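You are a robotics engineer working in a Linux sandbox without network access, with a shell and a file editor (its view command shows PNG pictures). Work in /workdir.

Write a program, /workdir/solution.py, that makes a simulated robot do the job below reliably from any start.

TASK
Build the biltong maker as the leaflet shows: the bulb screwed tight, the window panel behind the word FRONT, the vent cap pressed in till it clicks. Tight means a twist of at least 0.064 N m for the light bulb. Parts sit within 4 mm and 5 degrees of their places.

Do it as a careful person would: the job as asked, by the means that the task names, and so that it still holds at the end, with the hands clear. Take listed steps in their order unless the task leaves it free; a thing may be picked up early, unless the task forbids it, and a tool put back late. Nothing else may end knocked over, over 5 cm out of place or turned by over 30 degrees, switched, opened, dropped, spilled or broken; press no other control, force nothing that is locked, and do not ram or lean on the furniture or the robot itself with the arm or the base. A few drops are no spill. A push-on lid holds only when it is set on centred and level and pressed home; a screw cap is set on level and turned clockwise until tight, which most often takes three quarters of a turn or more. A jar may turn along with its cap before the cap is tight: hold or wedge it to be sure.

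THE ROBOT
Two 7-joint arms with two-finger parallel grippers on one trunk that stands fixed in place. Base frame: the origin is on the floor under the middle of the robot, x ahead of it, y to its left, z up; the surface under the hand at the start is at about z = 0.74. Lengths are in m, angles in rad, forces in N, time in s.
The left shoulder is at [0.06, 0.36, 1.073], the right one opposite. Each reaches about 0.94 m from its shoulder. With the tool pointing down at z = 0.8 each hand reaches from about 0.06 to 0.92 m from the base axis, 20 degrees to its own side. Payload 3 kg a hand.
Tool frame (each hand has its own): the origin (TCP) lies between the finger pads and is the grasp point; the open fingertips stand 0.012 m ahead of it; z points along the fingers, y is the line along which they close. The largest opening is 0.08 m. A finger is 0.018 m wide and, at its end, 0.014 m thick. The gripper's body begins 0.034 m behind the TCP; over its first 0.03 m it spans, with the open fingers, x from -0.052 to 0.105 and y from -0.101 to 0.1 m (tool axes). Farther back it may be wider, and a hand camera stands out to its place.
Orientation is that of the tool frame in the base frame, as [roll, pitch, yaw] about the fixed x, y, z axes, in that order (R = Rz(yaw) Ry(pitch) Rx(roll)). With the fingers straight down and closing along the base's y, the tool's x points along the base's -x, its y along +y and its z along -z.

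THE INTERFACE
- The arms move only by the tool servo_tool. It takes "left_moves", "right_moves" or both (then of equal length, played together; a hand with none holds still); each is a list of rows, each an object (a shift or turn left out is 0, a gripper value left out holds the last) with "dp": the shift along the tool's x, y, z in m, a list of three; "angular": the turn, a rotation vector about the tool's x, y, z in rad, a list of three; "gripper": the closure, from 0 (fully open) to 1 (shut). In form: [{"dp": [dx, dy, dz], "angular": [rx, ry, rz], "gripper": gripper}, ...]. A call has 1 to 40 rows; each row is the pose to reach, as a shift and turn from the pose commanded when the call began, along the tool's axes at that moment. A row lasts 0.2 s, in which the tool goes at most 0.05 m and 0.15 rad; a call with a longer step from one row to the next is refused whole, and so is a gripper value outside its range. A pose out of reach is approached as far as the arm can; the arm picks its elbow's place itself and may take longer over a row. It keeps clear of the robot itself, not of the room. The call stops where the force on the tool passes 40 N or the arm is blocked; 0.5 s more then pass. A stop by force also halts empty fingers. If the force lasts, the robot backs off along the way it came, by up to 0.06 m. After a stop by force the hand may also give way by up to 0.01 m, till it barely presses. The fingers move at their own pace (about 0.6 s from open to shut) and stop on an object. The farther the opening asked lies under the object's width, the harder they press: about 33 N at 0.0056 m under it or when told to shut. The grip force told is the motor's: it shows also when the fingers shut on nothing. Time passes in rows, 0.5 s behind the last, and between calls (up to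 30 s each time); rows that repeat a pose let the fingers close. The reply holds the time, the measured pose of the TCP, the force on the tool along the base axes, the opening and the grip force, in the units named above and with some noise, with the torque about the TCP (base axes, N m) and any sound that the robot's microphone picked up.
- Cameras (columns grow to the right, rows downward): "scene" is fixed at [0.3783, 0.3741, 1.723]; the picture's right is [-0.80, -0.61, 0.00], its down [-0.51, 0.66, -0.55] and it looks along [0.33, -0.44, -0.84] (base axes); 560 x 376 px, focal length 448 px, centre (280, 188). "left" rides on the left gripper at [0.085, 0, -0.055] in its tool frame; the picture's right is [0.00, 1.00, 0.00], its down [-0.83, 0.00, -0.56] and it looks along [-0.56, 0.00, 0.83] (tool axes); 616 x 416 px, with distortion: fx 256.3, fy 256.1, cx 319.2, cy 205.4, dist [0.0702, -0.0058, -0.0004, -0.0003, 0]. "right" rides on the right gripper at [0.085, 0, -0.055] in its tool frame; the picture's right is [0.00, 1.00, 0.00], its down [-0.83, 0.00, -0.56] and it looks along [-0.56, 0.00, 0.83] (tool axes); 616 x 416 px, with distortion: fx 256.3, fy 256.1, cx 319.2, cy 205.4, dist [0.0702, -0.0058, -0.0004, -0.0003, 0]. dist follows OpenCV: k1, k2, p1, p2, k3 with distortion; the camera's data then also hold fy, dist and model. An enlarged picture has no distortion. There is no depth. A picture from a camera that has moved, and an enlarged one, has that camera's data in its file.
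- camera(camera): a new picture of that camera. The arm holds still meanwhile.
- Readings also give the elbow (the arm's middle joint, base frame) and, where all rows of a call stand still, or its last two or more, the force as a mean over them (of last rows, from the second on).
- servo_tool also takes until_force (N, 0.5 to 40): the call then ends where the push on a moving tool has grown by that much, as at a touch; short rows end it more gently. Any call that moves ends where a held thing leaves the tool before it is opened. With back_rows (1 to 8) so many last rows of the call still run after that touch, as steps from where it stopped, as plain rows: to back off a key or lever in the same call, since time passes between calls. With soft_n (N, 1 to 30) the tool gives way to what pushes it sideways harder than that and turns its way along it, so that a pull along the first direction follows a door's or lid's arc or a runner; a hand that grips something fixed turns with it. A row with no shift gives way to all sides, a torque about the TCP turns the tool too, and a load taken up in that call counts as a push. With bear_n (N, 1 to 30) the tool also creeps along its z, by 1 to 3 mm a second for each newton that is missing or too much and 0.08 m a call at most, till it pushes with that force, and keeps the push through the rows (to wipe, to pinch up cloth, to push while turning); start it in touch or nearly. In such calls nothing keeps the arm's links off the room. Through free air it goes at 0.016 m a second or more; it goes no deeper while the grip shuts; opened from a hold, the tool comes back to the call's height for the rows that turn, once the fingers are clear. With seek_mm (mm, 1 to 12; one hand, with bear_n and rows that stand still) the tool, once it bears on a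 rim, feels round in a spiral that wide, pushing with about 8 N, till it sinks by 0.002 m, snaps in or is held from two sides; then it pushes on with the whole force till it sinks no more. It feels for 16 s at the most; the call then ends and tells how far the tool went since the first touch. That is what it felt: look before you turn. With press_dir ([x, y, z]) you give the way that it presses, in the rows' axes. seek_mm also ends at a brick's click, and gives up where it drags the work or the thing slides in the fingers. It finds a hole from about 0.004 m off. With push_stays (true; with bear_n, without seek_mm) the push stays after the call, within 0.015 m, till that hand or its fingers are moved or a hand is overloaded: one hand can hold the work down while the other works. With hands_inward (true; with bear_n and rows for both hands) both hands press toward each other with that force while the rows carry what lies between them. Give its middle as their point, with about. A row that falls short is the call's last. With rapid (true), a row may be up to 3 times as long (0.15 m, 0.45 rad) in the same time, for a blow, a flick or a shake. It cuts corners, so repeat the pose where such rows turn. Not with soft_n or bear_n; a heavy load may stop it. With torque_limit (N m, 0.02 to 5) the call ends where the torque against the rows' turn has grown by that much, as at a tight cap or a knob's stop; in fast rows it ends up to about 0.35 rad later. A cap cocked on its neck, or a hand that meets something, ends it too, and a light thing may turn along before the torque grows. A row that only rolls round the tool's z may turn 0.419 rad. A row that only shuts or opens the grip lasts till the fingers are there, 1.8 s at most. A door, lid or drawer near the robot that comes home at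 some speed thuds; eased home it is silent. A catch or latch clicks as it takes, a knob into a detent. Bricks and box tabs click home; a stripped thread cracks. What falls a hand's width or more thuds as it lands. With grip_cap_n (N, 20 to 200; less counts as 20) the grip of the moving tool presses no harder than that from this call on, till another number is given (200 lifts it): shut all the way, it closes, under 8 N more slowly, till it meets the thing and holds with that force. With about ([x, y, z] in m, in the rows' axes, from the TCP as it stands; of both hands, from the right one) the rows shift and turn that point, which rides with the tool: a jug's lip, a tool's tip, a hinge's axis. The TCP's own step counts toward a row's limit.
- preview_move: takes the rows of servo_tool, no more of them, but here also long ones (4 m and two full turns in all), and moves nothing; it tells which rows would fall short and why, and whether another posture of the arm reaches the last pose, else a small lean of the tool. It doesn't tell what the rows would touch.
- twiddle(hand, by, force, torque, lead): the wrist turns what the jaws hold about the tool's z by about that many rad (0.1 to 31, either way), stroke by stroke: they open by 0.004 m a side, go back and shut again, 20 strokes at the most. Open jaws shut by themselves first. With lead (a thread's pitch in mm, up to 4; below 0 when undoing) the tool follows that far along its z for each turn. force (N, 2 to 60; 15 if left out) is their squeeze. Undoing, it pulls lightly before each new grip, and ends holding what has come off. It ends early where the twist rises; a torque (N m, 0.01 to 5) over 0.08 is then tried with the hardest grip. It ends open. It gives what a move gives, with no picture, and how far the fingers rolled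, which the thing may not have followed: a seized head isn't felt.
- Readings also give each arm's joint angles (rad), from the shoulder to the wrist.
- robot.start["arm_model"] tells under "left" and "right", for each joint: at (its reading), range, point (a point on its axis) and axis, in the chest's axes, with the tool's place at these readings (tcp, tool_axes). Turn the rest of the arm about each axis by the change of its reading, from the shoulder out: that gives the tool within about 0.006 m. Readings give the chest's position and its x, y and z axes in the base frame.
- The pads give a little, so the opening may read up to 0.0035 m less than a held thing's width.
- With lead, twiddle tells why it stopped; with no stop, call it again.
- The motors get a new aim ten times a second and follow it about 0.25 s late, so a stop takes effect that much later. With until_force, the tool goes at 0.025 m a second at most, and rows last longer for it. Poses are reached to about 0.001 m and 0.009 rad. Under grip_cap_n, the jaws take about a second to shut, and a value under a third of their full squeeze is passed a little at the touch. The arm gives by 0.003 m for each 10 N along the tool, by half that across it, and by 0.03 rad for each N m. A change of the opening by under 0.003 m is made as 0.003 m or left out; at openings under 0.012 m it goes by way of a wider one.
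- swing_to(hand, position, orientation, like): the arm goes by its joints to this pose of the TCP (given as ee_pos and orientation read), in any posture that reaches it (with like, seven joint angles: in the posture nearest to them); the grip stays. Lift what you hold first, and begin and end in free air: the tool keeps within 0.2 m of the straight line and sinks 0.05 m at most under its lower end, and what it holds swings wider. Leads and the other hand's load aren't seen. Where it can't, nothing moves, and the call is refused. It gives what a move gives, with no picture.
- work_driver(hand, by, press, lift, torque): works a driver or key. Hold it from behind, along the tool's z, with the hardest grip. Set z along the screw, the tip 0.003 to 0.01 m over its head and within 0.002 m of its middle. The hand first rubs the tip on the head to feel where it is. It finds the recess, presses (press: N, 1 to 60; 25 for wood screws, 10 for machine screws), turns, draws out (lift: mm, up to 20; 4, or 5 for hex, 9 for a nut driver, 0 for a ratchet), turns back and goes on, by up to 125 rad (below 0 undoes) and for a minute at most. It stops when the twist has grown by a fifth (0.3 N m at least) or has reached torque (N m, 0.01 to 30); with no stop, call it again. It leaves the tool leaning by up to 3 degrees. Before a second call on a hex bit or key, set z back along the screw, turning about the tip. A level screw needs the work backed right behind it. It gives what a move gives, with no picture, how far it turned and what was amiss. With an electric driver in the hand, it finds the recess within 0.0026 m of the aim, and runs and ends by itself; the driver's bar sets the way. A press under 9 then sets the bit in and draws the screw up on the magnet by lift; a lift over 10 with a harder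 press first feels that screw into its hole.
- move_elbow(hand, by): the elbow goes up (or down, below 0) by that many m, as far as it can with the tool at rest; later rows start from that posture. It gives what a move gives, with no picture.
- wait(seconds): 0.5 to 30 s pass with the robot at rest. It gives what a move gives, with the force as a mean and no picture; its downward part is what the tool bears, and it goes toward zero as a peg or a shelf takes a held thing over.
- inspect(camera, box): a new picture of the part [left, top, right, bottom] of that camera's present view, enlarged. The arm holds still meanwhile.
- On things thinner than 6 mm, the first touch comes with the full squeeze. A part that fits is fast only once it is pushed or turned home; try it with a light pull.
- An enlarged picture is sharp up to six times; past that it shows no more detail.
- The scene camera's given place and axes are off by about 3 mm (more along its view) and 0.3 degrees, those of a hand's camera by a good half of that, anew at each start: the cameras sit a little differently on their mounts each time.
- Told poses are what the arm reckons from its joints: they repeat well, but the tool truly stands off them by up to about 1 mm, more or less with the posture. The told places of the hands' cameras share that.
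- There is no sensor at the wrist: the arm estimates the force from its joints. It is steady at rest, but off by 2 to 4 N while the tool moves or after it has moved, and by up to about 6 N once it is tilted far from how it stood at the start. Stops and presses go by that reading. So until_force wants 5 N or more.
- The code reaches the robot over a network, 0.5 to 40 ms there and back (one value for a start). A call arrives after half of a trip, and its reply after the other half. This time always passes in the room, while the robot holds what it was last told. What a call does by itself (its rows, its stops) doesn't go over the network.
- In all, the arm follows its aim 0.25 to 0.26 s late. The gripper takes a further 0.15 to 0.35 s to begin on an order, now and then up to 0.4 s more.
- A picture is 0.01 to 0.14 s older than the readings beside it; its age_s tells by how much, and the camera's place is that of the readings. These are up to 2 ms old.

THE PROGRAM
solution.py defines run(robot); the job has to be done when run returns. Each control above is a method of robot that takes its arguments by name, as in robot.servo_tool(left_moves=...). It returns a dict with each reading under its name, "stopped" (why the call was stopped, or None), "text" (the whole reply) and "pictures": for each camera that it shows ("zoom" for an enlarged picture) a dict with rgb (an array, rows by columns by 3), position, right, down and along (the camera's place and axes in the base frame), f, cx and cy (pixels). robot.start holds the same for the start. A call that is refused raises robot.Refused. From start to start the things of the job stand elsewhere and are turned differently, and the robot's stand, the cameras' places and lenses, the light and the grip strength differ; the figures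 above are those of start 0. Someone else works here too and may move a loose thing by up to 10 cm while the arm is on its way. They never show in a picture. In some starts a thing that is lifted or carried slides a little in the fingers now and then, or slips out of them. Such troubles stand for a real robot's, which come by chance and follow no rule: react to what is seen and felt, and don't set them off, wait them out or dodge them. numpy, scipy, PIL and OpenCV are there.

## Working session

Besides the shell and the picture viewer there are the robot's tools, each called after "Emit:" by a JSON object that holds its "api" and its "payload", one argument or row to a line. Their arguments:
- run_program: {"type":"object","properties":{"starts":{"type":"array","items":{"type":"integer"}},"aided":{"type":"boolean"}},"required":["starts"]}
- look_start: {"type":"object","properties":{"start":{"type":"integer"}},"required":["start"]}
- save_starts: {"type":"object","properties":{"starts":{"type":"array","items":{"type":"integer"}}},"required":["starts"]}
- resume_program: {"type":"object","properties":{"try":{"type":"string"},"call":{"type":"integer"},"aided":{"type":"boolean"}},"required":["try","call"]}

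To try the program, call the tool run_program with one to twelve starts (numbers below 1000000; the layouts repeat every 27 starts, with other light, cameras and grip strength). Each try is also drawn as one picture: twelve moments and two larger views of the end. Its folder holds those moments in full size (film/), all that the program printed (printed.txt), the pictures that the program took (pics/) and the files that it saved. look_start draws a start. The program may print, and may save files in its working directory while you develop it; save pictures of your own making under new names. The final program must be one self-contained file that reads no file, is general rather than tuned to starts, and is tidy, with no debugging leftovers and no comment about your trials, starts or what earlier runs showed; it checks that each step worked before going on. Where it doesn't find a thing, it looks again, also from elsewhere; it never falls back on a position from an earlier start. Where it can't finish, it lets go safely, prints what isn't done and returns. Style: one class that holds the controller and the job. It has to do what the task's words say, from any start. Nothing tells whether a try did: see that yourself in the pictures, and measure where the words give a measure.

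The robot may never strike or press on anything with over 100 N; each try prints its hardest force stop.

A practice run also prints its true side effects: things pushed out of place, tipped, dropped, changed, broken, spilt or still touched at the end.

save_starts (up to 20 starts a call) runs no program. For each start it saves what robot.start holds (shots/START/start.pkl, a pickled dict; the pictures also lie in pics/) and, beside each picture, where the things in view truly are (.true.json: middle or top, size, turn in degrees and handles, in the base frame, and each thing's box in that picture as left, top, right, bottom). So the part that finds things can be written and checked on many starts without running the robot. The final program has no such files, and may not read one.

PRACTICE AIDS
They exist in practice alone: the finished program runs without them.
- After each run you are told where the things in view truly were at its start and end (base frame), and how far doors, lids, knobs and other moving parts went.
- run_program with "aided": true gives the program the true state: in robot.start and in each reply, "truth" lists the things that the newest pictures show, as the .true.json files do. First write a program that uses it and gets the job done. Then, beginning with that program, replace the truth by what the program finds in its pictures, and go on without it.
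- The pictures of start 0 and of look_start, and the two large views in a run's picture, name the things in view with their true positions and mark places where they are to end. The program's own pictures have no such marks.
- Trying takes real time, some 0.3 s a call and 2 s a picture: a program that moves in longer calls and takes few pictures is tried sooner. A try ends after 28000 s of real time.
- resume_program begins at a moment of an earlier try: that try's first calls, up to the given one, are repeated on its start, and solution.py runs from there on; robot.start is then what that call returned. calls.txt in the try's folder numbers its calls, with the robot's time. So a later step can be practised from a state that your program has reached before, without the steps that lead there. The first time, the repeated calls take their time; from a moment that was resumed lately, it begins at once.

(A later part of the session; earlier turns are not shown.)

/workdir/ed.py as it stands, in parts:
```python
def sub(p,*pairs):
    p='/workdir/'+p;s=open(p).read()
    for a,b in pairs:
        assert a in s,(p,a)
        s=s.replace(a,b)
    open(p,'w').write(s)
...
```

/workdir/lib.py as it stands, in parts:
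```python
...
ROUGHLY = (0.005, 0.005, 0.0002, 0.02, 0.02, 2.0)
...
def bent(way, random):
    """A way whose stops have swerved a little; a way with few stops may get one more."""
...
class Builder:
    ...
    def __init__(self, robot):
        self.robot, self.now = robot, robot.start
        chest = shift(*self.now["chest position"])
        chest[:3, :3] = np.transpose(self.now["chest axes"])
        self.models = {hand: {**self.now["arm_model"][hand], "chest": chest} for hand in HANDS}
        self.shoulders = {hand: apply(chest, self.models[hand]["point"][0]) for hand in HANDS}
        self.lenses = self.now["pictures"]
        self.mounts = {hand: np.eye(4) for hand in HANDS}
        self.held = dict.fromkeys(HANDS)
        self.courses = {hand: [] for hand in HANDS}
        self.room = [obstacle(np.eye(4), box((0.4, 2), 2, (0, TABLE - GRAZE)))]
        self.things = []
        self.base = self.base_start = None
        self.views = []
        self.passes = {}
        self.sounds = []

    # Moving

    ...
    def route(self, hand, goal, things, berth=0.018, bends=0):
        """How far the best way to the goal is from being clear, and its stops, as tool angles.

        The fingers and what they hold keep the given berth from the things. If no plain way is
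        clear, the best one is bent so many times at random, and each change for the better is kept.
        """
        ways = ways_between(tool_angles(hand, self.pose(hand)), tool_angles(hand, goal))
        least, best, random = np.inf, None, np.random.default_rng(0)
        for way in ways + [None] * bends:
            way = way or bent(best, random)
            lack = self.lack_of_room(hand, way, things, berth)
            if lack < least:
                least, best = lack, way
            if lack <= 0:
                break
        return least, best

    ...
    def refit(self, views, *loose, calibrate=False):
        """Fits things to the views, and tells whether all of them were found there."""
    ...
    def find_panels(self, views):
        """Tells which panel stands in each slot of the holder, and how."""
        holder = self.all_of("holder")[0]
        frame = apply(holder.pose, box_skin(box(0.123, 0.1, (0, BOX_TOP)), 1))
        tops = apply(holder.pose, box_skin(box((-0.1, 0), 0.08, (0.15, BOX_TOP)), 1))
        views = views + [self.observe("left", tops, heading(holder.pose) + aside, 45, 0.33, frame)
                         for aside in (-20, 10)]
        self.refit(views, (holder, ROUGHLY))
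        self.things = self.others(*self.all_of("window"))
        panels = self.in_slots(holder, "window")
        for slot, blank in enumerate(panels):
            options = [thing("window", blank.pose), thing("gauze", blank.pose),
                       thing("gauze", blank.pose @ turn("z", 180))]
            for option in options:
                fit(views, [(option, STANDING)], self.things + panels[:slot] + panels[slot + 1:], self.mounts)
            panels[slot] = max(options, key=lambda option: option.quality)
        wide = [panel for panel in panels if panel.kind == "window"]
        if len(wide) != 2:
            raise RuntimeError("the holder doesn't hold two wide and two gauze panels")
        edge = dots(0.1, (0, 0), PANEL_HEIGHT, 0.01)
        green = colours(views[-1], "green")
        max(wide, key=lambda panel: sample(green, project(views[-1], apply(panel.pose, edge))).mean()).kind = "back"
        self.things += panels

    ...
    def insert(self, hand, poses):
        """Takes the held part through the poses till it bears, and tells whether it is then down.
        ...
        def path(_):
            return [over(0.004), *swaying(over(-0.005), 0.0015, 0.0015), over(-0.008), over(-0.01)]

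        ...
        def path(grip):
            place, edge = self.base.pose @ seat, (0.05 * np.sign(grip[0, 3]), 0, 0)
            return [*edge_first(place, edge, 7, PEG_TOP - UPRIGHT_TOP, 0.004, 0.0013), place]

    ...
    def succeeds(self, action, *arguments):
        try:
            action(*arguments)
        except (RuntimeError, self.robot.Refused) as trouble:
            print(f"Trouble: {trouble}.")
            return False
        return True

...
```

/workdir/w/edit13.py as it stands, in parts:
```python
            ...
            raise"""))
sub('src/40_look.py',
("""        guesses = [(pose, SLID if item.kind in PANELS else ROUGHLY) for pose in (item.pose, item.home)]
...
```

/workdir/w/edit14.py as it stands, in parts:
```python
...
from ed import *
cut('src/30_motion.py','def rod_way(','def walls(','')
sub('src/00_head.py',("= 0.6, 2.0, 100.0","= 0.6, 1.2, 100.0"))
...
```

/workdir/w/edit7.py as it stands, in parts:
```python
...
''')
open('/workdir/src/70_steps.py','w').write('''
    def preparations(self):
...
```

```bash
cd /workdir; cat ed.py; cat w/b2.py; cat e17.py; awk 'length>100' lib.py | wc -l; awk 'length>110' lib.py | wc -l
```

```text
def sub(p,*pairs):
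    p='/workdir/'+p;s=open(p).read()
    for a,b in pairs:
        assert a in s,(p,a)
        s=s.replace(a,b)
    open(p,'w').write(s)
def cut(p,a,b,new):
    "replace from the start of a up to the start of b (None: the end)"
    p='/workdir/'+p;s=open(p).read();i=s.index(a);j=len(s) if b is None else s.index(b,i+1)
    open(p,'w').write(s[:i]+new+s[j:])
"replay of the searches for lost parts"
from data import *
import off,resource,time
NAME={'rod':'hanging rod','cap':'vent cap','pan':'drip pan','lid':'vented lid','bulb':'light bulb','back':'back panel','window':'window panel','gauze':'gauze panel'}
def case(name,n):
    R=Run(name);b=offline(f'{R.dir}/search{n}.pkl');d=pickle.load(open(f'{R.dir}/search{n}v.pkl','rb'))
    views=[R.view(v) for v in d['views']];item=b.things[d['item']]
    seen=[t for v in d['views'] for t in (v['truth'] or []) if t['name']==NAME[item.kind]]
    mid=lambda t:apply(t.pose,(t.shape.skin.min(0)+t.shape.skin.max(0))/2)
    others=[mid(t) for t in b.all_of(item.kind) if t is not item]
    seen=[t for t in seen if all(np.linalg.norm(t['centre']-o)>0.008 for o in others)]
    return b,views,item,(seen[-1] if seen else None),mid
if __name__=='__main__':
    off.print=lambda *a,**k:None
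    for a in sys.argv[1:]:
        name,ns=a.split(':') if ':' in a else (a,None)
        for n in (map(int,ns.split(',')) if ns else range(1,1+len(glob.glob(f'/workdir/runs/{name}/search*v.pkl')))):
            b,views,item,true,mid=case(name,n);b.keep_search=lambda *a:None;t=time.process_time()
            if os.environ.get('V'):
                f=off.fit
                def g(v,loose,*a,**k):
                    p=loose[0][0].pose;f(v,loose,*a,**k);i=loose[0][0]
                    if i.quality>.3 or (true and np.linalg.norm(mid(i)-true['centre'])<.02): P('    ',np.round(p[:3,3],3),'->',show(i),f'like {likeness(v,i):.2f}')
                off.fit=g
            ok=b.follow_up(item,views,True)
            if os.environ.get('V'): off.fit=f
            P(name,n,ok,show(item),'| true',true and (true['centre'],true['yaw'],true['tilt']),'err',true and round(1e3*np.linalg.norm(mid(item)-true['centre']),1),f'cpu {time.process_time()-t:.0f}',flush=True)
_B2 = Builder
class Builder(_B2):
    "lets rods and the cap go once each, somewhere on the way, to try the recovery"
    def grasp(self, hand, item, *a):
        super().grasp(hand, item, *a)
        self.fuse = None
        if item.kind in ('rod', 'cap') and item.seats and not getattr(item, 'tested', False):
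            item.tested = True; self.fuse = int(self.rng.integers(14, 75))
    def follow(self, hand, path, **k):
        if self.held[hand] and getattr(self, 'fuse', None) is not None:
            if self.fuse <= len(path):
                n, self.fuse, item = self.fuse, None, self.held[hand]
                super().follow(hand, path[:n], **k); w = self.width(hand)
                say(f'LET GO [{self.calls}]', item.kind, np.round(self.on_base(item), 3), round(wrap(heading(item.pose) - heading(self.base.pose), 180)))
                self.forget_hold(hand); self.set_width(hand, w + 0.016); raise RuntimeError('let go')
            self.fuse -= len(path)
        return super().follow(hand, path, **k)
def run(robot):
    b=Builder(robot); b.rng=np.random.default_rng(int(robot.start['pictures']['scene']['rgb'].sum())); b.rise(); job(b, go_on=True)
72
8
```

```bash
cd /workdir/w; export OMP_NUM_THREADS=1; ls -d ../runs/*/search1v.pkl | cut -d/ -f3 | tr '\n' ' '; echo; (ls -d ../runs/03[6-9]*/search1v.pkl ../runs/04*/search1v.pkl | cut -d/ -f3 | xargs -P2 -n1 python3 b2.py 2>&1 | sed 's/  */ /g; s/\[ /[/g; s/ypr//' | sort | cut -c1-190)
```

```text
037_start86 037_start88 037_start89 037_start91 037_start92 037_start93 038_start87 038_start90 038_start91 038_start93 038_start95 038_start99 041_start102 041_start103 041_start91 041_start95 
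037_start86 1 True rod [0.5767 -0.6008 0.7546]  [89.48 16. 0.67] q 0.66 | true ([0.682, -0.145, 0.923], -108.0, 136) err 497.2 cpu 5
037_start86 2 False rod [0.5721 -0.5966 0.7567]  [89.82 16. -1.31] q 0.39 | true ([0.682, -0.145, 0.923], -108.0, 136) err 493.7 cpu 5
037_start88 1 True pan [0.6218 -0.3815 0.7381]  [0.99 0.34 0.15] q 0.61 | true ([0.622, -0.382, 0.749], -89.0, 0) err 2.0 cpu 1
037_start88 10 True cap [0.7727 -0.0731 1.0033]  [-0.13 3.29 -3.8 ] q 0.63 | true ([0.775, -0.072, 1.016], -95.0, 0) err 1.8 cpu 2
037_start88 11 True cap [0.7739 -0.0716 1.0042]  [-0.29 0.41 2.02] q 0.21 | true ([0.775, -0.072, 1.016], -95.0, 0) err 1.0 cpu 2
037_start88 2 True rod [0.7523 -0.2883 0.746 ]  [130.63 -0. 0. ] q 0.66 | true ([0.753, -0.289, 0.746], -139.0, 54) err 1.0 cpu 6
037_start88 3 True rod [0.8151 -0.2895 0.746 ]  [135.13 -0. 0. ] q 0.59 | true ([0.816, -0.29, 0.746], 45.0, 9) err 1.0 cpu 5
037_start88 4 False rod [0.8077 -0.0697 0.9822]  [179.78 0.11 0.19] q 0.46 | true ([0.816, -0.29, 0.746], 45.0, 9) err 323.1 cpu 5
037_start88 5 True rod [0.8177 -0.2919 0.746 ]  [134.94 0. 0. ] q 0.44 | true ([0.816, -0.29, 0.746], 45.0, 9) err 2.5 cpu 5
037_start88 6 False rod [0.8079 -0.07 0.9824]  [179.86 0.11 -0.09] q 0.43 | true ([0.816, -0.29, 0.746], 45.0, 9) err 323.1 cpu 5
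037_start88 7 True rod [0.7408 -0.0736 0.9702]  [-0.32 -0.11 -0.11] q 0.71 | true ([0.816, -0.29, 0.746], 45.0, 9) err 320.5 cpu 5
037_start88 8 True cap [0.7805 -0.0711 0.9981]  [0.07 -1.04 -0.16] q 0.55 | true ([0.776, -0.072, 1.016], -97.0, 0) err 7.4 cpu 1
037_start88 9 False cap [0.7658 -0.0693 1.0136]  [0.08 2.2 0.12] q 0.44 | true ([0.772, -0.071, 1.022], -96.0, 30) err 6.9 cpu 2
037_start89 1 True rod [0.727 -0.0166 0.9743]  [0.18 -0.01 0.75] q 0.67 | true ([0.729, -0.018, 0.971], -90.0, 8) err 4.1 cpu 5
037_start89 2 True rod [0.6589 -0.0204 0.9704]  [-0.56 -0.01 -0.09] q 0.65 | true ([0.658, -0.02, 0.971], 89.0, 9) err 1.2 cpu 4
037_start89 3 True rod [0.6942 -0.0164 0.971 ]  [-0.53 0. -0.16] q 0.63 | true ([0.694, -0.016, 0.971], -90.0, 27) err 0.4 cpu 5
037_start89 4 True lid [0.7505 -0.307 0.7398]  [-8.12 -0.09 -0. ] q 0.68 | true ([0.75, -0.306, 0.758], -98.0, 0) err 1.1 cpu 2
037_start89 5 True cap [0.6927 -0.0202 1.0036]  [-0.43 0.66 0.37] q 0.50 | true ([0.692, -0.02, 1.016], -87.0, 0) err 1.0 cpu 2
037_start91 1 True rod [0.5728 -0.2638 0.746 ]  [-1.25 -0. -0. ] q 0.60 | true ([0.573, -0.264, 0.746], 89.0, 9) err 0.3 cpu 4
037_start92 1 True rod [0.5981 0.4576 0.746 ]  [179.36 -0. -0. ] q 0.00 | true ([0.6, 0.459, 0.746], -90.0, 9) err 2.3 cpu 5
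037_start92 2 True rod [0.6072 0.4226 0.746 ]  [179.63 0. 0. ] q 0.56 | true ([0.608, 0.423, 0.746], -90.0, 8) err 0.9 cpu 5
037_start92 3 True rod [0.6645 -0.3254 0.746 ]  [-52.08 0. 0. ] q 0.57 | true ([0.666, -0.325, 0.746], -142.0, 18) err 1.6 cpu 5
037_start92 4 True rod [0.6637 -0.3239 0.746 ]  [-52.44 -0. -0. ] q 0.50 | true ([0.666, -0.325, 0.746], -142.0, 18) err 2.6 cpu 5
037_start92 5 True rod [0.7718 0.0315 0.9722]  [0.49 -0. -0.37] q 0.63 | true ([0.774, 0.033, 0.971], -89.0, 9) err 3.0 cpu 5
037_start92 6 True cap [0.7738 0.0334 1.0041]  [0.88 0.51 0.97] q 0.45 | true ([0.776, 0.034, 1.016], -117.0, 0) err 2.2 cpu 2
037_start92 7 True cap [0.7744 0.0335 1.0036]  [0.88 0.51 0.88] q 0.21 | true ([0.776, 0.034, 1.016], -117.0, 0) err 1.7 cpu 2
037_start92 8 True cap [0.7739 0.0336 1.0038]  [0.88 0.56 0.94] q 0.23 | true ([0.776, 0.034, 1.016], -117.0, 0) err 2.0 cpu 2
037_start92 9 False cap [0.767 0.0347 1.0136]  [0.38 -0.05 0.05] q 0.38 | true ([0.772, 0.035, 1.021], -114.0, 22) err 6.8 cpu 2
037_start93 1 False bulb [0.5488 0.1809 0.7624]  [-0.02 -0.39 0.14] q 0.51 | true ([0.719, 0.144, 0.757], -130.0, 70) err 178.4 cpu 1
037_start93 2 False bulb [0.7059 0.1395 0.738 ]  [0. 0.31 0.49] q 0.20 | true ([0.719, 0.144, 0.757], -130.0, 70) err 19.3 cpu 2
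037_start93 3 False bulb [0.7059 0.1395 0.738 ]  [0. 0.31 0.49] q 0.20 | true ([0.719, 0.144, 0.757], -130.0, 70) err 19.3 cpu 2
037_start93 4 False bulb [0.7059 0.1395 0.738 ]  [0. 0.31 0.49] q 0.20 | true ([0.719, 0.144, 0.757], -130.0, 70) err 19.3 cpu 1
037_start93 5 False bulb [0.7059 0.1395 0.738 ]  [0. 0.31 0.49] q 0.20 | true ([0.719, 0.144, 0.757], -130.0, 70) err 19.3 cpu 2
037_start93 6 False bulb [0.7059 0.1395 0.738 ]  [0. 0.31 0.49] q 0.20 | true ([0.719, 0.144, 0.757], -130.0, 70) err 19.3 cpu 1
037_start93 7 False bulb [0.7059 0.1395 0.738 ]  [0. 0.31 0.49] q 0.20 | true ([0.719, 0.144, 0.757], -130.0, 70) err 19.3 cpu 2
038_start87 1 True back [0.7777 0.4263 0.7687]  [15.53 4.47 -0.07] q 0.53 | true ([0.783, 0.428, 0.88], 16.0, 8) err 6.9 cpu 1
038_start87 2 True back [0.7673 0.4237 0.7636]  [15.63 8. -0.07] q 0.00 | true ([0.783, 0.428, 0.88], 16.0, 8) err 0.2 cpu 1
038_start87 3 True gauze [0.812 0.3829 0.7477]  [15.82 -1.11 -3.27] q 0.56 | true ([0.805, 0.392, 0.865], 16.0, 4) err 2.5 cpu 1
038_start87 4 True rod [0.6799 -0.4792 0.746 ]  [89.87 0. 0. ] q 0.58 | true ([0.681, -0.48, 0.746], -180.0, 9) err 1.4 cpu 5
038_start87 5 True rod [0.68 -0.4796 0.7459]  [89.94 -0. 0. ] q 0.58 | true ([0.681, -0.48, 0.746], -180.0, 9) err 1.1 cpu 5
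038_start87 6 True rod [0.6799 -0.4794 0.7459]  [89.97 -0. 0. ] q 0.58 | true ([0.681, -0.48, 0.746], -180.0, 9) err 1.3 cpu 5
038_start87 7 True rod [0.6799 -0.4793 0.7458]  [89.9 0. 0. ] q 0.58 | true ([0.681, -0.48, 0.746], -180.0, 9) err 1.3 cpu 5
038_start90 1 True rod [0.6747 -0.0532 0.7599]  [-2.64 0. -0. ] q 0.44 | true ([0.676, -0.053, 0.76], -93.0, 9) err 1.3 cpu 6
038_start90 2 True rod [0.6747 -0.0531 0.7599]  [-2.71 -0. -0. ] q 0.44 | true ([0.676, -0.053, 0.76], -93.0, 9) err 1.3 cpu 6
038_start90 3 True rod [0.6749 -0.0531 0.7598]  [-2.63 0. -0. ] q 0.44 | true ([0.676, -0.053, 0.76], -93.0, 9) err 1.2 cpu 6
038_start90 4 True rod [0.6748 -0.053 0.7598]  [-2.61 0. -0. ] q 0.44 | true ([0.676, -0.053, 0.76], -93.0, 9) err 1.3 cpu 6
038_start90 5 True rod [0.6749 -0.0533 0.7598]  [-2.67 -0. -0. ] q 0.44 | true ([0.676, -0.053, 0.76], -93.0, 9) err 1.2 cpu 6
038_start90 6 True rod [0.674 -0.053 0.7598]  [-2.7 -0. -0. ] q 0.44 | true ([0.676, -0.053, 0.76], -93.0, 9) err 2.1 cpu 6
038_start90 7 True rod [0.6747 -0.0529 0.7597]  [-2.83 -0. -0. ] q 0.44 | true ([0.676, -0.053, 0.76], -93.0, 9) err 1.3 cpu 6
038_start90 8 True rod [0.6745 -0.0529 0.7597]  [-2.85 -0. -0. ] q 0.44 | true ([0.676, -0.053, 0.76], -93.0, 9) err 1.5 cpu 6
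038_start91 1 False back [0.6923 0.3032 1.0345]  [-6.58 0.1 -1.75] q 0.63 | true ([0.634, 0.432, 0.117], 2.0, 8) err 1044.2 cpu 1
038_start91 2 False back [0.6923 0.3032 1.0345]  [-6.58 0.1 -1.75] q 0.63 | true ([0.634, 0.432, 0.117], 2.0, 8) err 1044.2 cpu 1
038_start91 3 False back [0.6923 0.3032 1.0345]  [-6.58 0.1 -1.75] q 0.63 | true ([0.634, 0.432, 0.117], 2.0, 8) err 1044.2 cpu 1
038_start91 4 False back [0.6923 0.3032 1.0345]  [-6.58 0.1 -1.75] q 0.63 | true ([0.634, 0.432, 0.117], 2.0, 8) err 1044.2 cpu 1
038_start91 5 False back [0.6923 0.3032 1.0345]  [-6.58 0.1 -1.75] q 0.63 | true ([0.634, 0.432, 0.117], 2.0, 8) err 1044.2 cpu 1
038_start91 6 False back [0.6923 0.3032 1.0345]  [-6.58 0.1 -1.75] q 0.63 | true ([0.634, 0.432, 0.117], 2.0, 8) err 1044.2 cpu 1
038_start91 7 False back [0.6923 0.3032 1.0345]  [-6.58 0.1 -1.75] q 0.63 | true ([0.634, 0.432, 0.117], 2.0, 8) err 1044.2 cpu 1
038_start91 8 False back [0.6923 0.3032 1.0345]  [-6.58 0.1 -1.75] q 0.63 | true ([0.634, 0.432, 0.117], 2.0, 8) err 1044.2 cpu 1
038_start93 1 True back [0.7676 0.3824 0.7478]  [23.56 0.04 -3.79] q 0.51 | true ([0.765, 0.389, 0.865], 23.0, 4) err 0.7 cpu 1
038_start95 1 True back [0.7994 0.3777 0.7475]  [-22.61 0.02 -1.62] q 0.00 | true ([0.801, 0.381, 0.866], -23.0, 2) err 1.1 cpu 1
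038_start95 2 True back [0.8005 0.3773 0.7474]  [-22.65 -0.07 -1.61] q 0.00 | true ([0.801, 0.381, 0.866], -23.0, 2) err 1.5 cpu 1
038_start95 3 True back [0.8005 0.3777 0.7475]  [-22.61 -0.17 -1.56] q 0.00 | true ([0.801, 0.381, 0.866], -23.0, 2) err 1.1 cpu 1
038_start95 4 True back [0.7998 0.3777 0.7476]  [-22.56 -0.09 -1.62] q 0.00 | true ([0.801, 0.381, 0.866], -23.0, 2) err 1.0 cpu 1
038_start99 1 True window [0.7006 0.2378 0.7448]  [10.97 0.8 -1.73] q 0.24 | true ([0.703, 0.242, 0.866], 11.0, 2) err 4.0 cpu 1
038_start99 2 True rod [0.6393 -0.5565 0.746 ]  [90.52 -0. 0. ] q 0.62 | true ([0.641, -0.558, 0.746], -179.0, 8) err 2.3 cpu 5
041_start102 1 True gauze [0.7435 -0.1641 0.7409]  [2.91 0.04 -5.48] q 0.56 | true ([0.743, -0.143, 0.856], 3.0, 8) err 4.7 cpu 1
041_start102 2 True gauze [0.7442 -0.1652 0.741 ]  [3.94 0.05 -8.07] q 0.26 | true ([0.743, -0.143, 0.856], 4.0, 8) err 0.7 cpu 1
041_start102 3 True gauze [0.7333 -0.1604 0.7405]  [5.67 0.03 -7.42] q 0.59 | true ([0.732, -0.14, 0.856], 6.0, 7) err 0.8 cpu 1
041_start103 1 True lid [0.743 -0.2449 0.7397]  [-89.1 -0.23 0.11] q 0.50 | true ([0.744, -0.243, 0.758], 1.0, 0) err 2.1 cpu 2
041_start103 2 True lid [0.7419 -0.2451 0.74 ]  [-90.28 -0.12 0.12] q 0.52 | true ([0.743, -0.243, 0.758], 0.0, 0) err 2.4 cpu 2
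041_start91 1 True pan [0.6626 -0.427 0.7399]  [-3.48 0. 0. ] q 0.54 | true ([0.663, -0.428, 0.749], -94.0, 0) err 1.1 cpu 1
041_start91 2 True rod [0.5707 -0.2646 0.7452]  [-0.97 -0. -0.29] q 0.63 | true ([0.57, -0.265, 0.746], 89.0, 19) err 1.1 cpu 5
041_start95 1 True rod [0.4763 -0.0181 0.7548]  [-15.48 0.04 5.79] q 0.59 | true ([0.476, -0.017, 0.756], -106.0, 20) err 1.7 cpu 5
```

```bash
cd /workdir; for b in $(ls runs | cut -c1-3 | sort -u | awk '$1>=32'); do echo "== $b: $(ls -d runs/${b}_* | wc -l) runs; failed: $(grep -h '^FAILED' runs/${b}_*/printed.txt | tr '\n' ' ')"; done; cat runs/03[2-68-9]*/printed.txt runs/04*/printed.txt | grep TROUBLE | sed 's/TROUBLE \[[0-9]*\] //' | sort | uniq -c | sort -rn | cut -c1-120
```

```text
== 032: 12 runs; failed: FAILED pan FAILED room2 FAILED survey FAILED back FAILED room2 FAILED bulb FAILED g1 
== 033: 1 runs; failed: 
== 034: 12 runs; failed: FAILED cap FAILED r0 FAILED room2 
== 035: 1 runs; failed: 
== 036: 1 runs; failed: 
== 037: 8 runs; failed: FAILED back FAILED r1 FAILED cap FAILED back FAILED back FAILED cap FAILED bulb 
== 038: 10 runs; failed: FAILED r0 FAILED room2 FAILED r2 FAILED back FAILED back FAILED back FAILED back 
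== 039: 1 runs; failed: 
== 040: 1 runs; failed: 
== 041: 12 runs; failed: 
     18 the fingers didn't get round the back
     15 there is no way to get a rod from beside the base
     10 there is no way to get the rod to its place
      6 the rod slipped out of the fingers
      5 there is no place to lay a rod aside
      5 the pan or its seat is not where it should be
      5 no rest is to be seen
      4 there is no way to get the cap to its place
      4 the rod is nowhere to be seen
      4 the gauze or its seat is not where it should be
      4 the back is nowhere to be seen
      3 the gauze slipped out of the fingers
      3 the bulb is nowhere to be seen
      3 the back slipped out of the fingers
      2 the right hand fell short of its goal
      2 the lid slipped out of the fingers
      2 the back or its seat is not where it should be
      1 the window is not where it was seen
      1 the rod has not settled in its seat
      1 the right elbow finds no clear way
      1 the pan slipped out of the fingers
      1 the pan is not where it was seen
      1 the pan has slid in the fingers
      1 the lid has not settled in its seat
      1 the left hand was stopped on its way
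      1 the left hand finds no clear way
      1 the holder doesn't hold two wide and two gauze panels
      1 the gauze has not settled in its seat
      1 the fingers didn't get round the pan
      1 the fingers didn't get round the gauze
      1 the cap slipped out of the fingers
      1 the cap is not where it was seen
      1 the bulb has not settled in its seat
      1 the bulb doesn't go into its seat
      1 the back doesn't go into its seat
      1 row 1 steps farther than a row can; nothing moved
      1 no rod is to be seen
```

```bash
cd /workdir; cat > w/edit15.py <<'E'
import sys; sys.path.insert(0,'/workdir')
from ed import *
sub('src/40_look.py',('''        self.refit(views, (holder, ROUGHLY))
''','''        if not self.refit(views, (holder, ROUGHLY)):
            raise RuntimeError("the holder is not where it was seen")
'''))
sub('src/30_motion.py',('''        least, best, random = np.inf, None, np.random.default_rng(0)
''','''        least, best = np.inf, None
'''),('bent(best, random)','bent(best, self.random)'),('''        self.sounds = []
''','''        self.sounds = []
        self.random = np.random.default_rng(0)
'''))
sub('src/70_steps.py',('(RuntimeError, self.robot.Refused)','(RuntimeError, ValueError, self.robot.Refused)'))
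E
python3 w/edit15.py && ./build.sh e10.py && python3 -m pyflakes lib.py 2>&1 | head -3; python3 -m black --version 2>&1 | head -1
```

```text
python3.13: No module named pyflakes
python3.13: No module named black
```

Emit:
{"api": "run_program", "payload": {
  "starts": [106,107,108,109,110,111,112,113,114,115,116,117],
  "aided": true
}}

```text
start 106: the program ran to its end; ended at 946 s after 372 calls; force stops 0; side effects: none; picture: runs/042_start106/film.png
truly, at the start (base frame, m): back panel middle [0.719, 0.334, 0.866], turned 10.0 degrees; window panel middle [0.737, 0.232, 0.866], turned 10.0 degrees; gauze panel middle [0.727, 0.288, 0.865], turned 10.0 degrees; gauze panel middle [0.744, 0.186, 0.865], turned 10.0 degrees; drip pan middle [0.585, -0.336, 0.749], turned -87.0 degrees; hanging rod middle [0.546, -0.018, 0.76], turned -89.0 degrees; hanging rod middle [0.581, -0.017, 0.76], turned -89.0 degrees; hanging rod middle [0.616, -0.016, 0.76], turned -89.0 degrees; vented lid middle [0.788, -0.344, 0.758], turned 64.0 degrees; light bulb middle [0.54, 0.128, 0.78], turned -97.0 degrees; vent cap middle [0.573, -0.168, 0.752], turned -105.0 degrees; panel holder middle [0.733, 0.254, 0.758], turned -80.0 degrees; bulb stand middle [0.54, 0.128, 0.752], turned -97.0 degrees; rod rest middle [0.58, -0.017, 0.75], turned -89.0 degrees
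truly, at the end (base frame, m): back panel middle [0.812, -0.02, 0.869], turned -90.0 degrees; window panel middle [0.677, -0.02, 0.869], turned -90.0 degrees; gauze panel middle [0.745, 0.081, 0.869], turned 180.0 degrees; gauze panel middle [0.744, -0.123, 0.87], turned 0.0 degrees; drip pan middle [0.745, -0.018, 0.867], turned -90.0 degrees; hanging rod middle [0.71, -0.02, 0.971], turned 90.0 degrees; hanging rod middle [0.745, -0.023, 0.971], turned -90.0 degrees; hanging rod middle [0.779, -0.023, 0.971], turned -90.0 degrees; vented lid middle [0.744, -0.021, 0.995], turned 90.0 degrees; light bulb middle [0.744, -0.02, 0.815], turned -97.0 degrees; vent cap middle [0.744, -0.021, 1.015], turned -106.0 degrees
failed: [] calls 372 t 946

start 107: the program ran to its end; ended at 1045 s after 422 calls; force stops 0; side effects: none; picture: runs/042_start107/film.png
truly, at the start (base frame, m): back panel middle [0.838, 0.216, 0.866], turned -7.0 degrees; window panel middle [0.825, 0.113, 0.866], turned -7.0 degrees; gauze panel middle [0.832, 0.17, 0.865], turned -7.0 degrees; gauze panel middle [0.82, 0.067, 0.865], turned -7.0 degrees; drip pan middle [0.607, -0.464, 0.749], turned -20.0 degrees; hanging rod middle [0.53, -0.11, 0.76], turned -89.0 degrees; hanging rod middle [0.565, -0.109, 0.76], turned -89.0 degrees; hanging rod middle [0.6, -0.108, 0.76], turned -89.0 degrees; vented lid middle [0.824, -0.447, 0.758], turned -89.0 degrees; light bulb middle [0.589, 0.107, 0.78], turned -72.0 degrees; vent cap middle [0.632, -0.329, 0.752], turned -88.0 degrees; bulb stand middle [0.589, 0.107, 0.752], turned -72.0 degrees; rod rest middle [0.564, -0.109, 0.75], turned -89.0 degrees; grooved base middle [0.745, -0.12, 0.804], turned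 -90.0 degrees; panel holder middle [0.828, 0.135, 0.758], turned -97.0 degrees
truly, at the end (base frame, m): back panel middle [0.812, -0.121, 0.869], turned -90.0 degrees; window panel middle [0.677, -0.121, 0.869], turned -90.0 degrees; gauze panel middle [0.745, -0.018, 0.869], turned 180.0 degrees; gauze panel middle [0.744, -0.222, 0.869], turned 0.0 degrees; drip pan middle [0.744, -0.119, 0.867], turned -90.0 degrees; hanging rod middle [0.745, -0.12, 0.971], turned -90.0 degrees; hanging rod middle [0.78, -0.122, 0.971], turned -90.0 degrees; hanging rod middle [0.71, -0.122, 0.971], turned -90.0 degrees; vented lid middle [0.744, -0.119, 0.995], turned -90.0 degrees; light bulb middle [0.744, -0.12, 0.815], turned -71.0 degrees; vent cap middle [0.744, -0.119, 1.015], turned -88.0 degrees
TROUBLE [273] the fingers didn't get round the rod
failed: [] calls 422 t 1045

start 108: the program ran to its end; ended at 1041 s after 431 calls; force stops 0; side effects: none; picture: runs/042_start108/film.png
truly, at the start (base frame, m): back panel middle [0.799, 0.269, 0.866], turned -7.0 degrees; window panel middle [0.787, 0.166, 0.866], turned -7.0 degrees; gauze panel middle [0.794, 0.223, 0.865], turned -7.0 degrees; gauze panel middle [0.782, 0.12, 0.865], turned -7.0 degrees; drip pan middle [0.536, -0.468, 0.749], turned -83.0 degrees; hanging rod middle [0.489, -0.103, 0.76], turned -97.0 degrees; hanging rod middle [0.523, -0.107, 0.76], turned -97.0 degrees; hanging rod middle [0.558, -0.112, 0.76], turned -97.0 degrees; vented lid middle [0.708, -0.428, 0.758], turned -87.0 degrees; light bulb middle [0.594, 0.094, 0.78], turned -79.0 degrees; vent cap middle [0.551, -0.305, 0.752], turned -87.0 degrees; bulb stand middle [0.594, 0.094,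 0.752], turned -79.0 degrees; rod rest middle [0.523, -0.107, 0.75], turned -97.0 degrees; grooved base middle [0.695, -0.12, 0.804], turned -90.0 degrees; panel holder middle [0.79, 0.188, 0.758], turned -97.0 degrees
truly, at the end (base frame, m): back panel middle [0.761, -0.12, 0.869], turned -90.0 degrees; window panel middle [0.626, -0.119, 0.869], turned -90.0 degrees; gauze panel middle [0.694, -0.017, 0.869], turned 180.0 degrees; gauze panel middle [0.694, -0.221, 0.869], turned 0.0 degrees; drip pan middle [0.694, -0.118, 0.867], turned 90.0 degrees; hanging rod middle [0.659, -0.119, 0.971], turned -90.0 degrees; hanging rod middle [0.694, -0.119, 0.971], turned -90.0 degrees; hanging rod middle [0.728, -0.118, 0.971], turned -90.0 degrees; vented lid middle [0.693, -0.119, 0.995], turned -90.0 degrees; light bulb middle [0.694, -0.12, 0.815], turned -78.0 degrees; vent cap middle [0.693, -0.119, 1.015], turned -87.0 degrees
TROUBLE [206] the left hand was stopped on its way
TROUBLE [207] the left hand was stopped on its way
TROUBLE [208] the left hand was stopped on its way
failed: [] calls 431 t 1041

start 109: the program ran to its end; ended at 894 s after 366 calls; force stops 0; side effects: none; picture: runs/042_start109/film.png
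truly, at the start (base frame, m): back panel middle [0.765, 0.362, 0.866], turned -2.0 degrees; window panel middle [0.762, 0.258, 0.866], turned -2.0 degrees; gauze panel middle [0.764, 0.316, 0.865], turned -2.0 degrees; gauze panel middle [0.76, 0.212, 0.865], turned -2.0 degrees; drip pan middle [0.582, -0.277, 0.749], turned -98.0 degrees; hanging rod middle [0.536, 0.043, 0.76], turned -98.0 degrees; hanging rod middle [0.571, 0.039, 0.76], turned -98.0 degrees; hanging rod middle [0.605, 0.034, 0.76], turned -98.0 degrees; vented lid middle [0.779, -0.286, 0.758], turned -91.0 degrees; light bulb middle [0.566, 0.241, 0.78], turned -103.0 degrees; vent cap middle [0.565, -0.12, 0.752], turned -70.0 degrees
truly, at the end (base frame, m): back panel middle [0.811, 0.03, 0.869], turned -90.0 degrees; window panel middle [0.676, 0.031, 0.869], turned -90.0 degrees; gauze panel middle [0.743, 0.132, 0.869], turned -180.0 degrees; gauze panel middle [0.743, -0.072, 0.869], turned 0.0 degrees; drip pan middle [0.743, 0.031, 0.867], turned -90.0 degrees; hanging rod middle [0.708, 0.031, 0.971], turned -90.0 degrees; hanging rod middle [0.743, 0.032, 0.971], turned -90.0 degrees; hanging rod middle [0.778, 0.03, 0.971], turned 90.0 degrees; vented lid middle [0.743, 0.031, 0.995], turned -90.0 degrees; light bulb middle [0.743, 0.031, 0.815], turned -102.0 degrees; vent cap middle [0.743, 0.031, 1.015], turned -70.0 degrees
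failed: [] calls 366 t 894

start 110: the program ran to its end; ended at 575 s after 216 calls; force stops 0; side effects: none; picture: runs/042_start110/film.png
truly, at the start (base frame, m): back panel middle [0.723, 0.276, 0.866], turned -16.0 degrees; window panel middle [0.695, 0.176, 0.866], turned -16.0 degrees; gauze panel middle [0.711, 0.231, 0.865], turned -16.0 degrees; gauze panel middle [0.682, 0.131, 0.865], turned -16.0 degrees; drip pan middle [0.533, -0.436, 0.749], turned -95.0 degrees; hanging rod middle [0.506, -0.107, 0.76], turned -86.0 degrees; hanging rod middle [0.541, -0.104, 0.76], turned -86.0 degrees; hanging rod middle [0.576, -0.102, 0.76], turned -86.0 degrees; vented lid middle [0.718, -0.45, 0.758], turned -100.0 degrees; light bulb middle [0.492, 0.042, 0.78], turned -106.0 degrees; vent cap middle [0.552, -0.275, 0.752], turned -112.0 degrees; bulb stand middle [0.492, 0.042, 0.752], turned -106.0 degrees; rod rest middle [0.54, -0.104, 0.75], turned -86.0 degrees
truly, at the end (base frame, m): back panel middle [0.762, -0.121, 0.869], turned -90.0 degrees; window panel middle [0.693, 0.17, 0.866], turned -16.0 degrees; gauze panel middle [0.711, 0.231, 0.865], turned -16.0 degrees; gauze panel middle [0.682, 0.132, 0.865], turned -16.0 degrees; drip pan middle [0.695, -0.119, 0.867], turned 90.0 degrees; hanging rod middle [0.506, -0.107, 0.76], turned -86.0 degrees; hanging rod middle [0.52, 0.24, 0.746], turned -90.0 degrees; hanging rod middle [0.485, 0.242, 0.746], turned -90.0 degrees; vented lid middle [0.718, -0.45, 0.758], turned -100.0 degrees; light bulb middle [0.694, -0.12, 0.815], turned -105.0 degrees; vent cap middle [0.552, -0.275, 0.752], turned -112.0 degrees
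TROUBLE [168] the fingers didn't get round the window
TROUBLE [179] the right hand was stopped on its way
TROUBLE [190] the right hand was stopped on its way
TROUBLE [203] the right hand was stopped on its way
TROUBLE [214] the right hand was stopped on its way
FAILED window
failed: ['window'] calls 216 t 575

start 111: the program ran to its end; ended at 938 s after 376 calls; force stops 0; side effects: none; picture: runs/042_start111/film.png
truly, at the start (base frame, m): back panel middle [0.645, 0.294, 0.866], turned 19.0 degrees; window panel middle [0.678, 0.196, 0.866], turned 19.0 degrees; gauze panel middle [0.66, 0.25, 0.865], turned 19.0 degrees; gauze panel middle [0.693, 0.152, 0.865], turned 19.0 degrees; drip pan middle [0.541, -0.419, 0.749], turned -99.0 degrees; hanging rod middle [0.482, -0.114, 0.76], turned -89.0 degrees; hanging rod middle [0.517, -0.114, 0.76], turned -89.0 degrees; hanging rod middle [0.552, -0.114, 0.76], turned -89.0 degrees; vented lid middle [0.767, -0.49, 0.758], turned -97.0 degrees; light bulb middle [0.48, 0.084, 0.78], turned -93.0 degrees; vent cap middle [0.503, -0.267, 0.752], turned -95.0 degrees; bulb stand middle [0.48, 0.084, 0.752], turned -93.0 degrees; rod rest middle [0.517, -0.114, 0.75], turned -89.0 degrees; panel holder middle [0.671, 0.217, 0.758], turned -71.0 degrees; grooved base middle [0.695, -0.12, 0.804], turned -90.0 degrees
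truly, at the end (base frame, m): back panel middle [0.762, -0.12, 0.869], turned -90.0 degrees; window panel middle [0.627, -0.121, 0.869], turned -90.0 degrees; gauze panel middle [0.695, -0.018, 0.869], turned 180.0 degrees; gauze panel middle [0.695, -0.222, 0.869], turned 0.0 degrees; drip pan middle [0.696, -0.12, 0.867], turned 90.0 degrees; hanging rod middle [0.661, -0.119, 0.971], turned -90.0 degrees; hanging rod middle [0.696, -0.12, 0.971], turned -90.0 degrees; hanging rod middle [0.731, -0.121, 0.971], turned -90.0 degrees; vented lid middle [0.694, -0.12, 0.995], turned -90.0 degrees; light bulb middle [0.695, -0.12, 0.815], turned -93.0 degrees; vent cap middle [0.694, -0.12, 1.015], turned -96.0 degrees
failed: [] calls 376 t 938

start 112: the program ran to its end; ended at 984 s after 395 calls; force stops 0; side effects: none; picture: runs/042_start112/film.png
truly, at the start (base frame, m): back panel middle [0.615, 0.344, 0.866], turned 15.0 degrees; window panel middle [0.643, 0.243, 0.866], turned 15.0 degrees; gauze panel middle [0.628, 0.299, 0.865], turned 15.0 degrees; gauze panel middle [0.655, 0.199, 0.865], turned 15.0 degrees; drip pan middle [0.518, -0.372, 0.749], turned -84.0 degrees; hanging rod middle [0.48, -0.073, 0.76], turned -94.0 degrees; hanging rod middle [0.514, -0.076, 0.76], turned -94.0 degrees; hanging rod middle [0.59, -0.013, 0.746], turned -89.0 degrees; vented lid middle [0.722, -0.36, 0.758], turned 77.0 degrees; light bulb middle [0.525, 0.092, 0.78], turned -85.0 degrees; vent cap middle [0.493, -0.223, 0.752], turned -84.0 degrees; panel holder middle [0.637, 0.265, 0.758], turned -75.0 degrees; bulb stand middle [0.525, 0.092, 0.752], turned -85.0 degrees; grooved base middle [0.695, -0.07, 0.804],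 turned -90.0 degrees; rod rest middle [0.514, -0.076, 0.75], turned -94.0 degrees
truly, at the end (base frame, m): back panel middle [0.782, -0.071, 0.869], turned 89.0 degrees; window panel middle [0.647, -0.07, 0.869], turned -91.0 degrees; gauze panel middle [0.716, 0.031, 0.869], turned 179.0 degrees; gauze panel middle [0.714, -0.172, 0.87], turned -1.0 degrees; drip pan middle [0.715, -0.071, 0.867], turned 89.0 degrees; hanging rod middle [0.749, -0.072, 0.971], turned -90.0 degrees; vented lid middle [0.714, -0.071, 0.995], turned 90.0 degrees; vent cap middle [0.714, -0.071, 1.015], turned -85.0 degrees
failed: [] calls 395 t 984

start 113: the program ran to its end; ended at 984 s after 392 calls; force stops 0; side effects: none; picture: runs/042_start113/film.png
truly, at the start (base frame, m): back panel middle [0.677, 0.261, 0.866], turned 2.0 degrees; window panel middle [0.68, 0.157, 0.866], turned 2.0 degrees; gauze panel middle [0.678, 0.215, 0.865], turned 2.0 degrees; gauze panel middle [0.681, 0.111, 0.865], turned 2.0 degrees; drip pan middle [0.52, -0.43, 0.749], turned -85.0 degrees; hanging rod middle [0.498, -0.105, 0.76], turned -90.0 degrees; hanging rod middle [0.466, -0.15, 0.746], turned -92.0 degrees; hanging rod middle [0.568, -0.104, 0.76], turned -90.0 degrees; vented lid middle [0.712, -0.406, 0.758], turned -92.0 degrees; light bulb middle [0.493, 0.048, 0.78], turned -98.0 degrees; vent cap middle [0.555, -0.274, 0.752], turned -101.0 degrees; panel holder middle [0.679, 0.18, 0.758], turned -88.0 degrees; bulb stand middle [0.493, 0.048, 0.752], turned -98.0 degrees; grooved base middle [0.695, -0.12, 0.804], turned -90.0 degrees; rod rest middle [0.532, -0.104, 0.75], turned -90.0 degrees; leaflet middle [0.965, -0.348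, 0.873], turned -104.0 degrees
truly, at the end (base frame, m): back panel middle [0.762, -0.12, 0.869], turned -90.0 degrees; window panel middle [0.627, -0.12, 0.869], turned -90.0 degrees; gauze panel middle [0.694, -0.017, 0.87], turned -180.0 degrees; gauze panel middle [0.695, -0.222, 0.869], turned 0.0 degrees; drip pan middle [0.695, -0.119, 0.867], turned 90.0 degrees; hanging rod middle [0.66, -0.12, 0.971], turned -90.0 degrees; vented lid middle [0.695, -0.119, 0.995], turned -90.0 degrees; light bulb middle [0.694, -0.12, 0.815], turned -97.0 degrees; vent cap middle [0.695, -0.119, 1.015], turned -100.0 degrees
failed: [] calls 392 t 984

start 114: the program ran to its end; ended at 1016 s after 421 calls; force stops 0; side effects: none; picture: runs/042_start114/film.png
truly, at the start (base frame, m): back panel middle [0.795, 0.435, 0.866], turned 16.0 degrees; window panel middle [0.824, 0.335, 0.866], turned 16.0 degrees; gauze panel middle [0.808, 0.39, 0.865], turned 16.0 degrees; gauze panel middle [0.837, 0.29, 0.865], turned 16.0 degrees; drip pan middle [0.694, -0.316, 0.749], turned -106.0 degrees; hanging rod middle [0.597, 0.045, 0.76], turned -91.0 degrees; hanging rod middle [0.632, 0.044, 0.76], turned -91.0 degrees; hanging rod middle [0.667, 0.043, 0.76], turned -91.0 degrees; vented lid middle [0.893, -0.294, 0.758], turned 82.0 degrees; light bulb middle [0.612, 0.261, 0.78], turned -71.0 degrees; vent cap middle [0.649, -0.125, 0.752], turned -94.0 degrees; rod rest middle [0.631, 0.044, 0.75], turned -91.0 degrees
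truly, at the end (base frame, m): back panel middle [0.839, 0.06, 0.869], turned -90.0 degrees; window panel middle [0.704, 0.059, 0.869], turned -90.0 degrees; gauze panel middle [0.772, 0.161, 0.869], turned 180.0 degrees; gauze panel middle [0.77, -0.043, 0.87], turned 0.0 degrees; drip pan middle [0.771, 0.059, 0.867], turned -91.0 degrees; hanging rod middle [0.771, 0.06, 0.971], turned -91.0 degrees; hanging rod middle [0.736, 0.061, 0.971], turned -91.0 degrees; hanging rod middle [0.807, 0.06, 0.971], turned -91.0 degrees; vented lid middle [0.77, 0.059, 0.995], turned 90.0 degrees; light bulb middle [0.771, 0.06, 0.815], turned -71.0 degrees; vent cap middle [0.77, 0.059, 1.015], turned -95.0 degrees
TROUBLE [378] the cap is not where it was seen
failed: [] calls 421 t 1016

start 115: the program ran to its end; ended at 1090 s after 450 calls; force stops 0; side effects: none; picture: runs/042_start115/film.png
truly, at the start (base frame, m): back panel middle [0.828, 0.324, 0.866], turned -6.0 degrees; window panel middle [0.818, 0.22, 0.866], turned -6.0 degrees; gauze panel middle [0.823, 0.278, 0.865], turned -6.0 degrees; gauze panel middle [0.813, 0.174, 0.865], turned -6.0 degrees; drip pan middle [0.635, -0.381, 0.749], turned -89.0 degrees; hanging rod middle [0.578, -0.03, 0.746], turned -97.0 degrees; hanging rod middle [0.636, -0.073, 0.76], turned -92.0 degrees; hanging rod middle [0.671, -0.075, 0.76], turned -92.0 degrees; vented lid middle [0.842, -0.482, 0.758], turned 0.0 degrees; light bulb middle [0.624, 0.075, 0.78], turned -83.0 degrees; vent cap middle [0.593, -0.23, 0.752], turned -100.0 degrees; bulb stand middle [0.624, 0.075, 0.752], turned -83.0 degrees; rod rest middle [0.635, -0.073, 0.75], turned -92.0 degrees
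truly, at the end (base frame, m): back panel middle [0.845, -0.102, 0.869], turned -90.0 degrees; window panel middle [0.71, -0.102, 0.869], turned -90.0 degrees; gauze panel middle [0.778, 0.001, 0.87], turned 179.0 degrees; gauze panel middle [0.777, -0.204, 0.869], turned 0.0 degrees; drip pan middle [0.778, -0.101, 0.867], turned -90.0 degrees; hanging rod middle [0.777, -0.1, 0.971], turned -90.0 degrees; hanging rod middle [0.742, -0.102, 0.971], turned -90.0 degrees; hanging rod middle [0.813, -0.1, 0.971], turned -90.0 degrees; vented lid middle [0.776, -0.101, 0.995], turned 90.0 degrees; light bulb middle [0.777, -0.102, 0.815], turned -83.0 degrees; vent cap middle [0.776, -0.101, 1.015], turned -102.0 degrees
failed: [] calls 450 t 1090

start 116: the program ran to its end; ended at 923 s after 380 calls; force stops 0; side effects: none; picture: runs/042_start116/film.png
truly, at the start (base frame, m): back panel middle [0.745, 0.333, 0.866], turned 18.0 degrees; window panel middle [0.776, 0.234, 0.866], turned 18.0 degrees; gauze panel middle [0.759, 0.289, 0.865], turned 18.0 degrees; gauze panel middle [0.79, 0.19, 0.865], turned 18.0 degrees; drip pan middle [0.57, -0.316, 0.749], turned -94.0 degrees; hanging rod middle [0.509, -0.02, 0.76], turned -91.0 degrees; hanging rod middle [0.464, -0.001, 0.746], turned 87.0 degrees; hanging rod middle [0.579, -0.021, 0.76], turned -91.0 degrees; vented lid middle [0.752, -0.305, 0.758], turned -98.0 degrees; light bulb middle [0.522, 0.158, 0.78], turned -88.0 degrees; vent cap middle [0.49, -0.17, 0.752], turned -87.0 degrees; bulb stand middle [0.522, 0.158, 0.752], turned -88.0 degrees; rod rest middle [0.544, -0.021, 0.75], turned -91.0 degrees; panel holder middle [0.769, 0.256, 0.758], turned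 -72.0 degrees; grooved base middle [0.695, -0.02, 0.804], turned -90.0 degrees
truly, at the end (base frame, m): back panel middle [0.762, -0.019, 0.869], turned -90.0 degrees; window panel middle [0.627, -0.019, 0.869], turned -90.0 degrees; gauze panel middle [0.695, 0.082, 0.869], turned 180.0 degrees; gauze panel middle [0.694, -0.122, 0.87], turned 0.0 degrees; drip pan middle [0.694, -0.018, 0.867], turned -90.0 degrees; hanging rod middle [0.695, -0.02, 0.971], turned -90.0 degrees; hanging rod middle [0.729, -0.021, 0.971], turned -90.0 degrees; vented lid middle [0.693, -0.02, 0.995], turned -90.0 degrees; light bulb middle [0.694, -0.02, 0.815], turned -86.0 degrees; vent cap middle [0.693, -0.02, 1.015], turned -87.0 degrees
TROUBLE [308] the lid slipped out of the fingers
failed: [] calls 380 t 923

start 117: the program ran to its end; ended at 1053 s after 431 calls; force stops 0; side effects: none; picture: runs/042_start117/film.png
truly, at the start (base frame, m): back panel middle [0.783, 0.327, 0.866], turned 9.0 degrees; window panel middle [0.799, 0.224, 0.866], turned 9.0 degrees; gauze panel middle [0.79, 0.281, 0.865], turned 9.0 degrees; gauze panel middle [0.806, 0.179, 0.865], turned 9.0 degrees; drip pan middle [0.666, -0.399, 0.749], turned 102.0 degrees; hanging rod middle [0.562, -0.064, 0.746], turned -98.0 degrees; hanging rod middle [0.64, -0.052, 0.76], turned -93.0 degrees; hanging rod middle [0.675, -0.054, 0.76], turned -93.0 degrees; vented lid middle [0.853, -0.444, 0.758], turned -91.0 degrees; light bulb middle [0.602, 0.136, 0.78], turned -84.0 degrees; vent cap middle [0.654, -0.2, 0.752], turned -98.0 degrees; bulb stand middle [0.602, 0.136, 0.752], turned -84.0 degrees; panel holder middle [0.796, 0.247, 0.758], turned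 -81.0 degrees; rod rest middle [0.639, -0.052, 0.75], turned -93.0 degrees; grooved base middle [0.795, -0.07, 0.804], turned -90.0 degrees
truly, at the end (base frame, m): back panel middle [0.849, -0.107, 0.869], turned -90.0 degrees; window panel middle [0.713, -0.107, 0.869], turned -90.0 degrees; gauze panel middle [0.782, -0.006, 0.869], turned 180.0 degrees; gauze panel middle [0.781, -0.209, 0.869], turned 0.0 degrees; drip pan middle [0.781, -0.106, 0.867], turned 90.0 degrees; hanging rod middle [0.781, -0.107, 0.971], turned -90.0 degrees; hanging rod middle [0.746, -0.106, 0.971], turned -90.0 degrees; hanging rod middle [0.816, -0.107, 0.971], turned -90.0 degrees; vented lid middle [0.782, -0.107, 0.995], turned -90.0 degrees; light bulb middle [0.781, -0.107, 0.815], turned -82.0 degrees; vent cap middle [0.782, -0.107, 1.015], turned -99.0 degrees
failed: [] calls 431 t 1053
```

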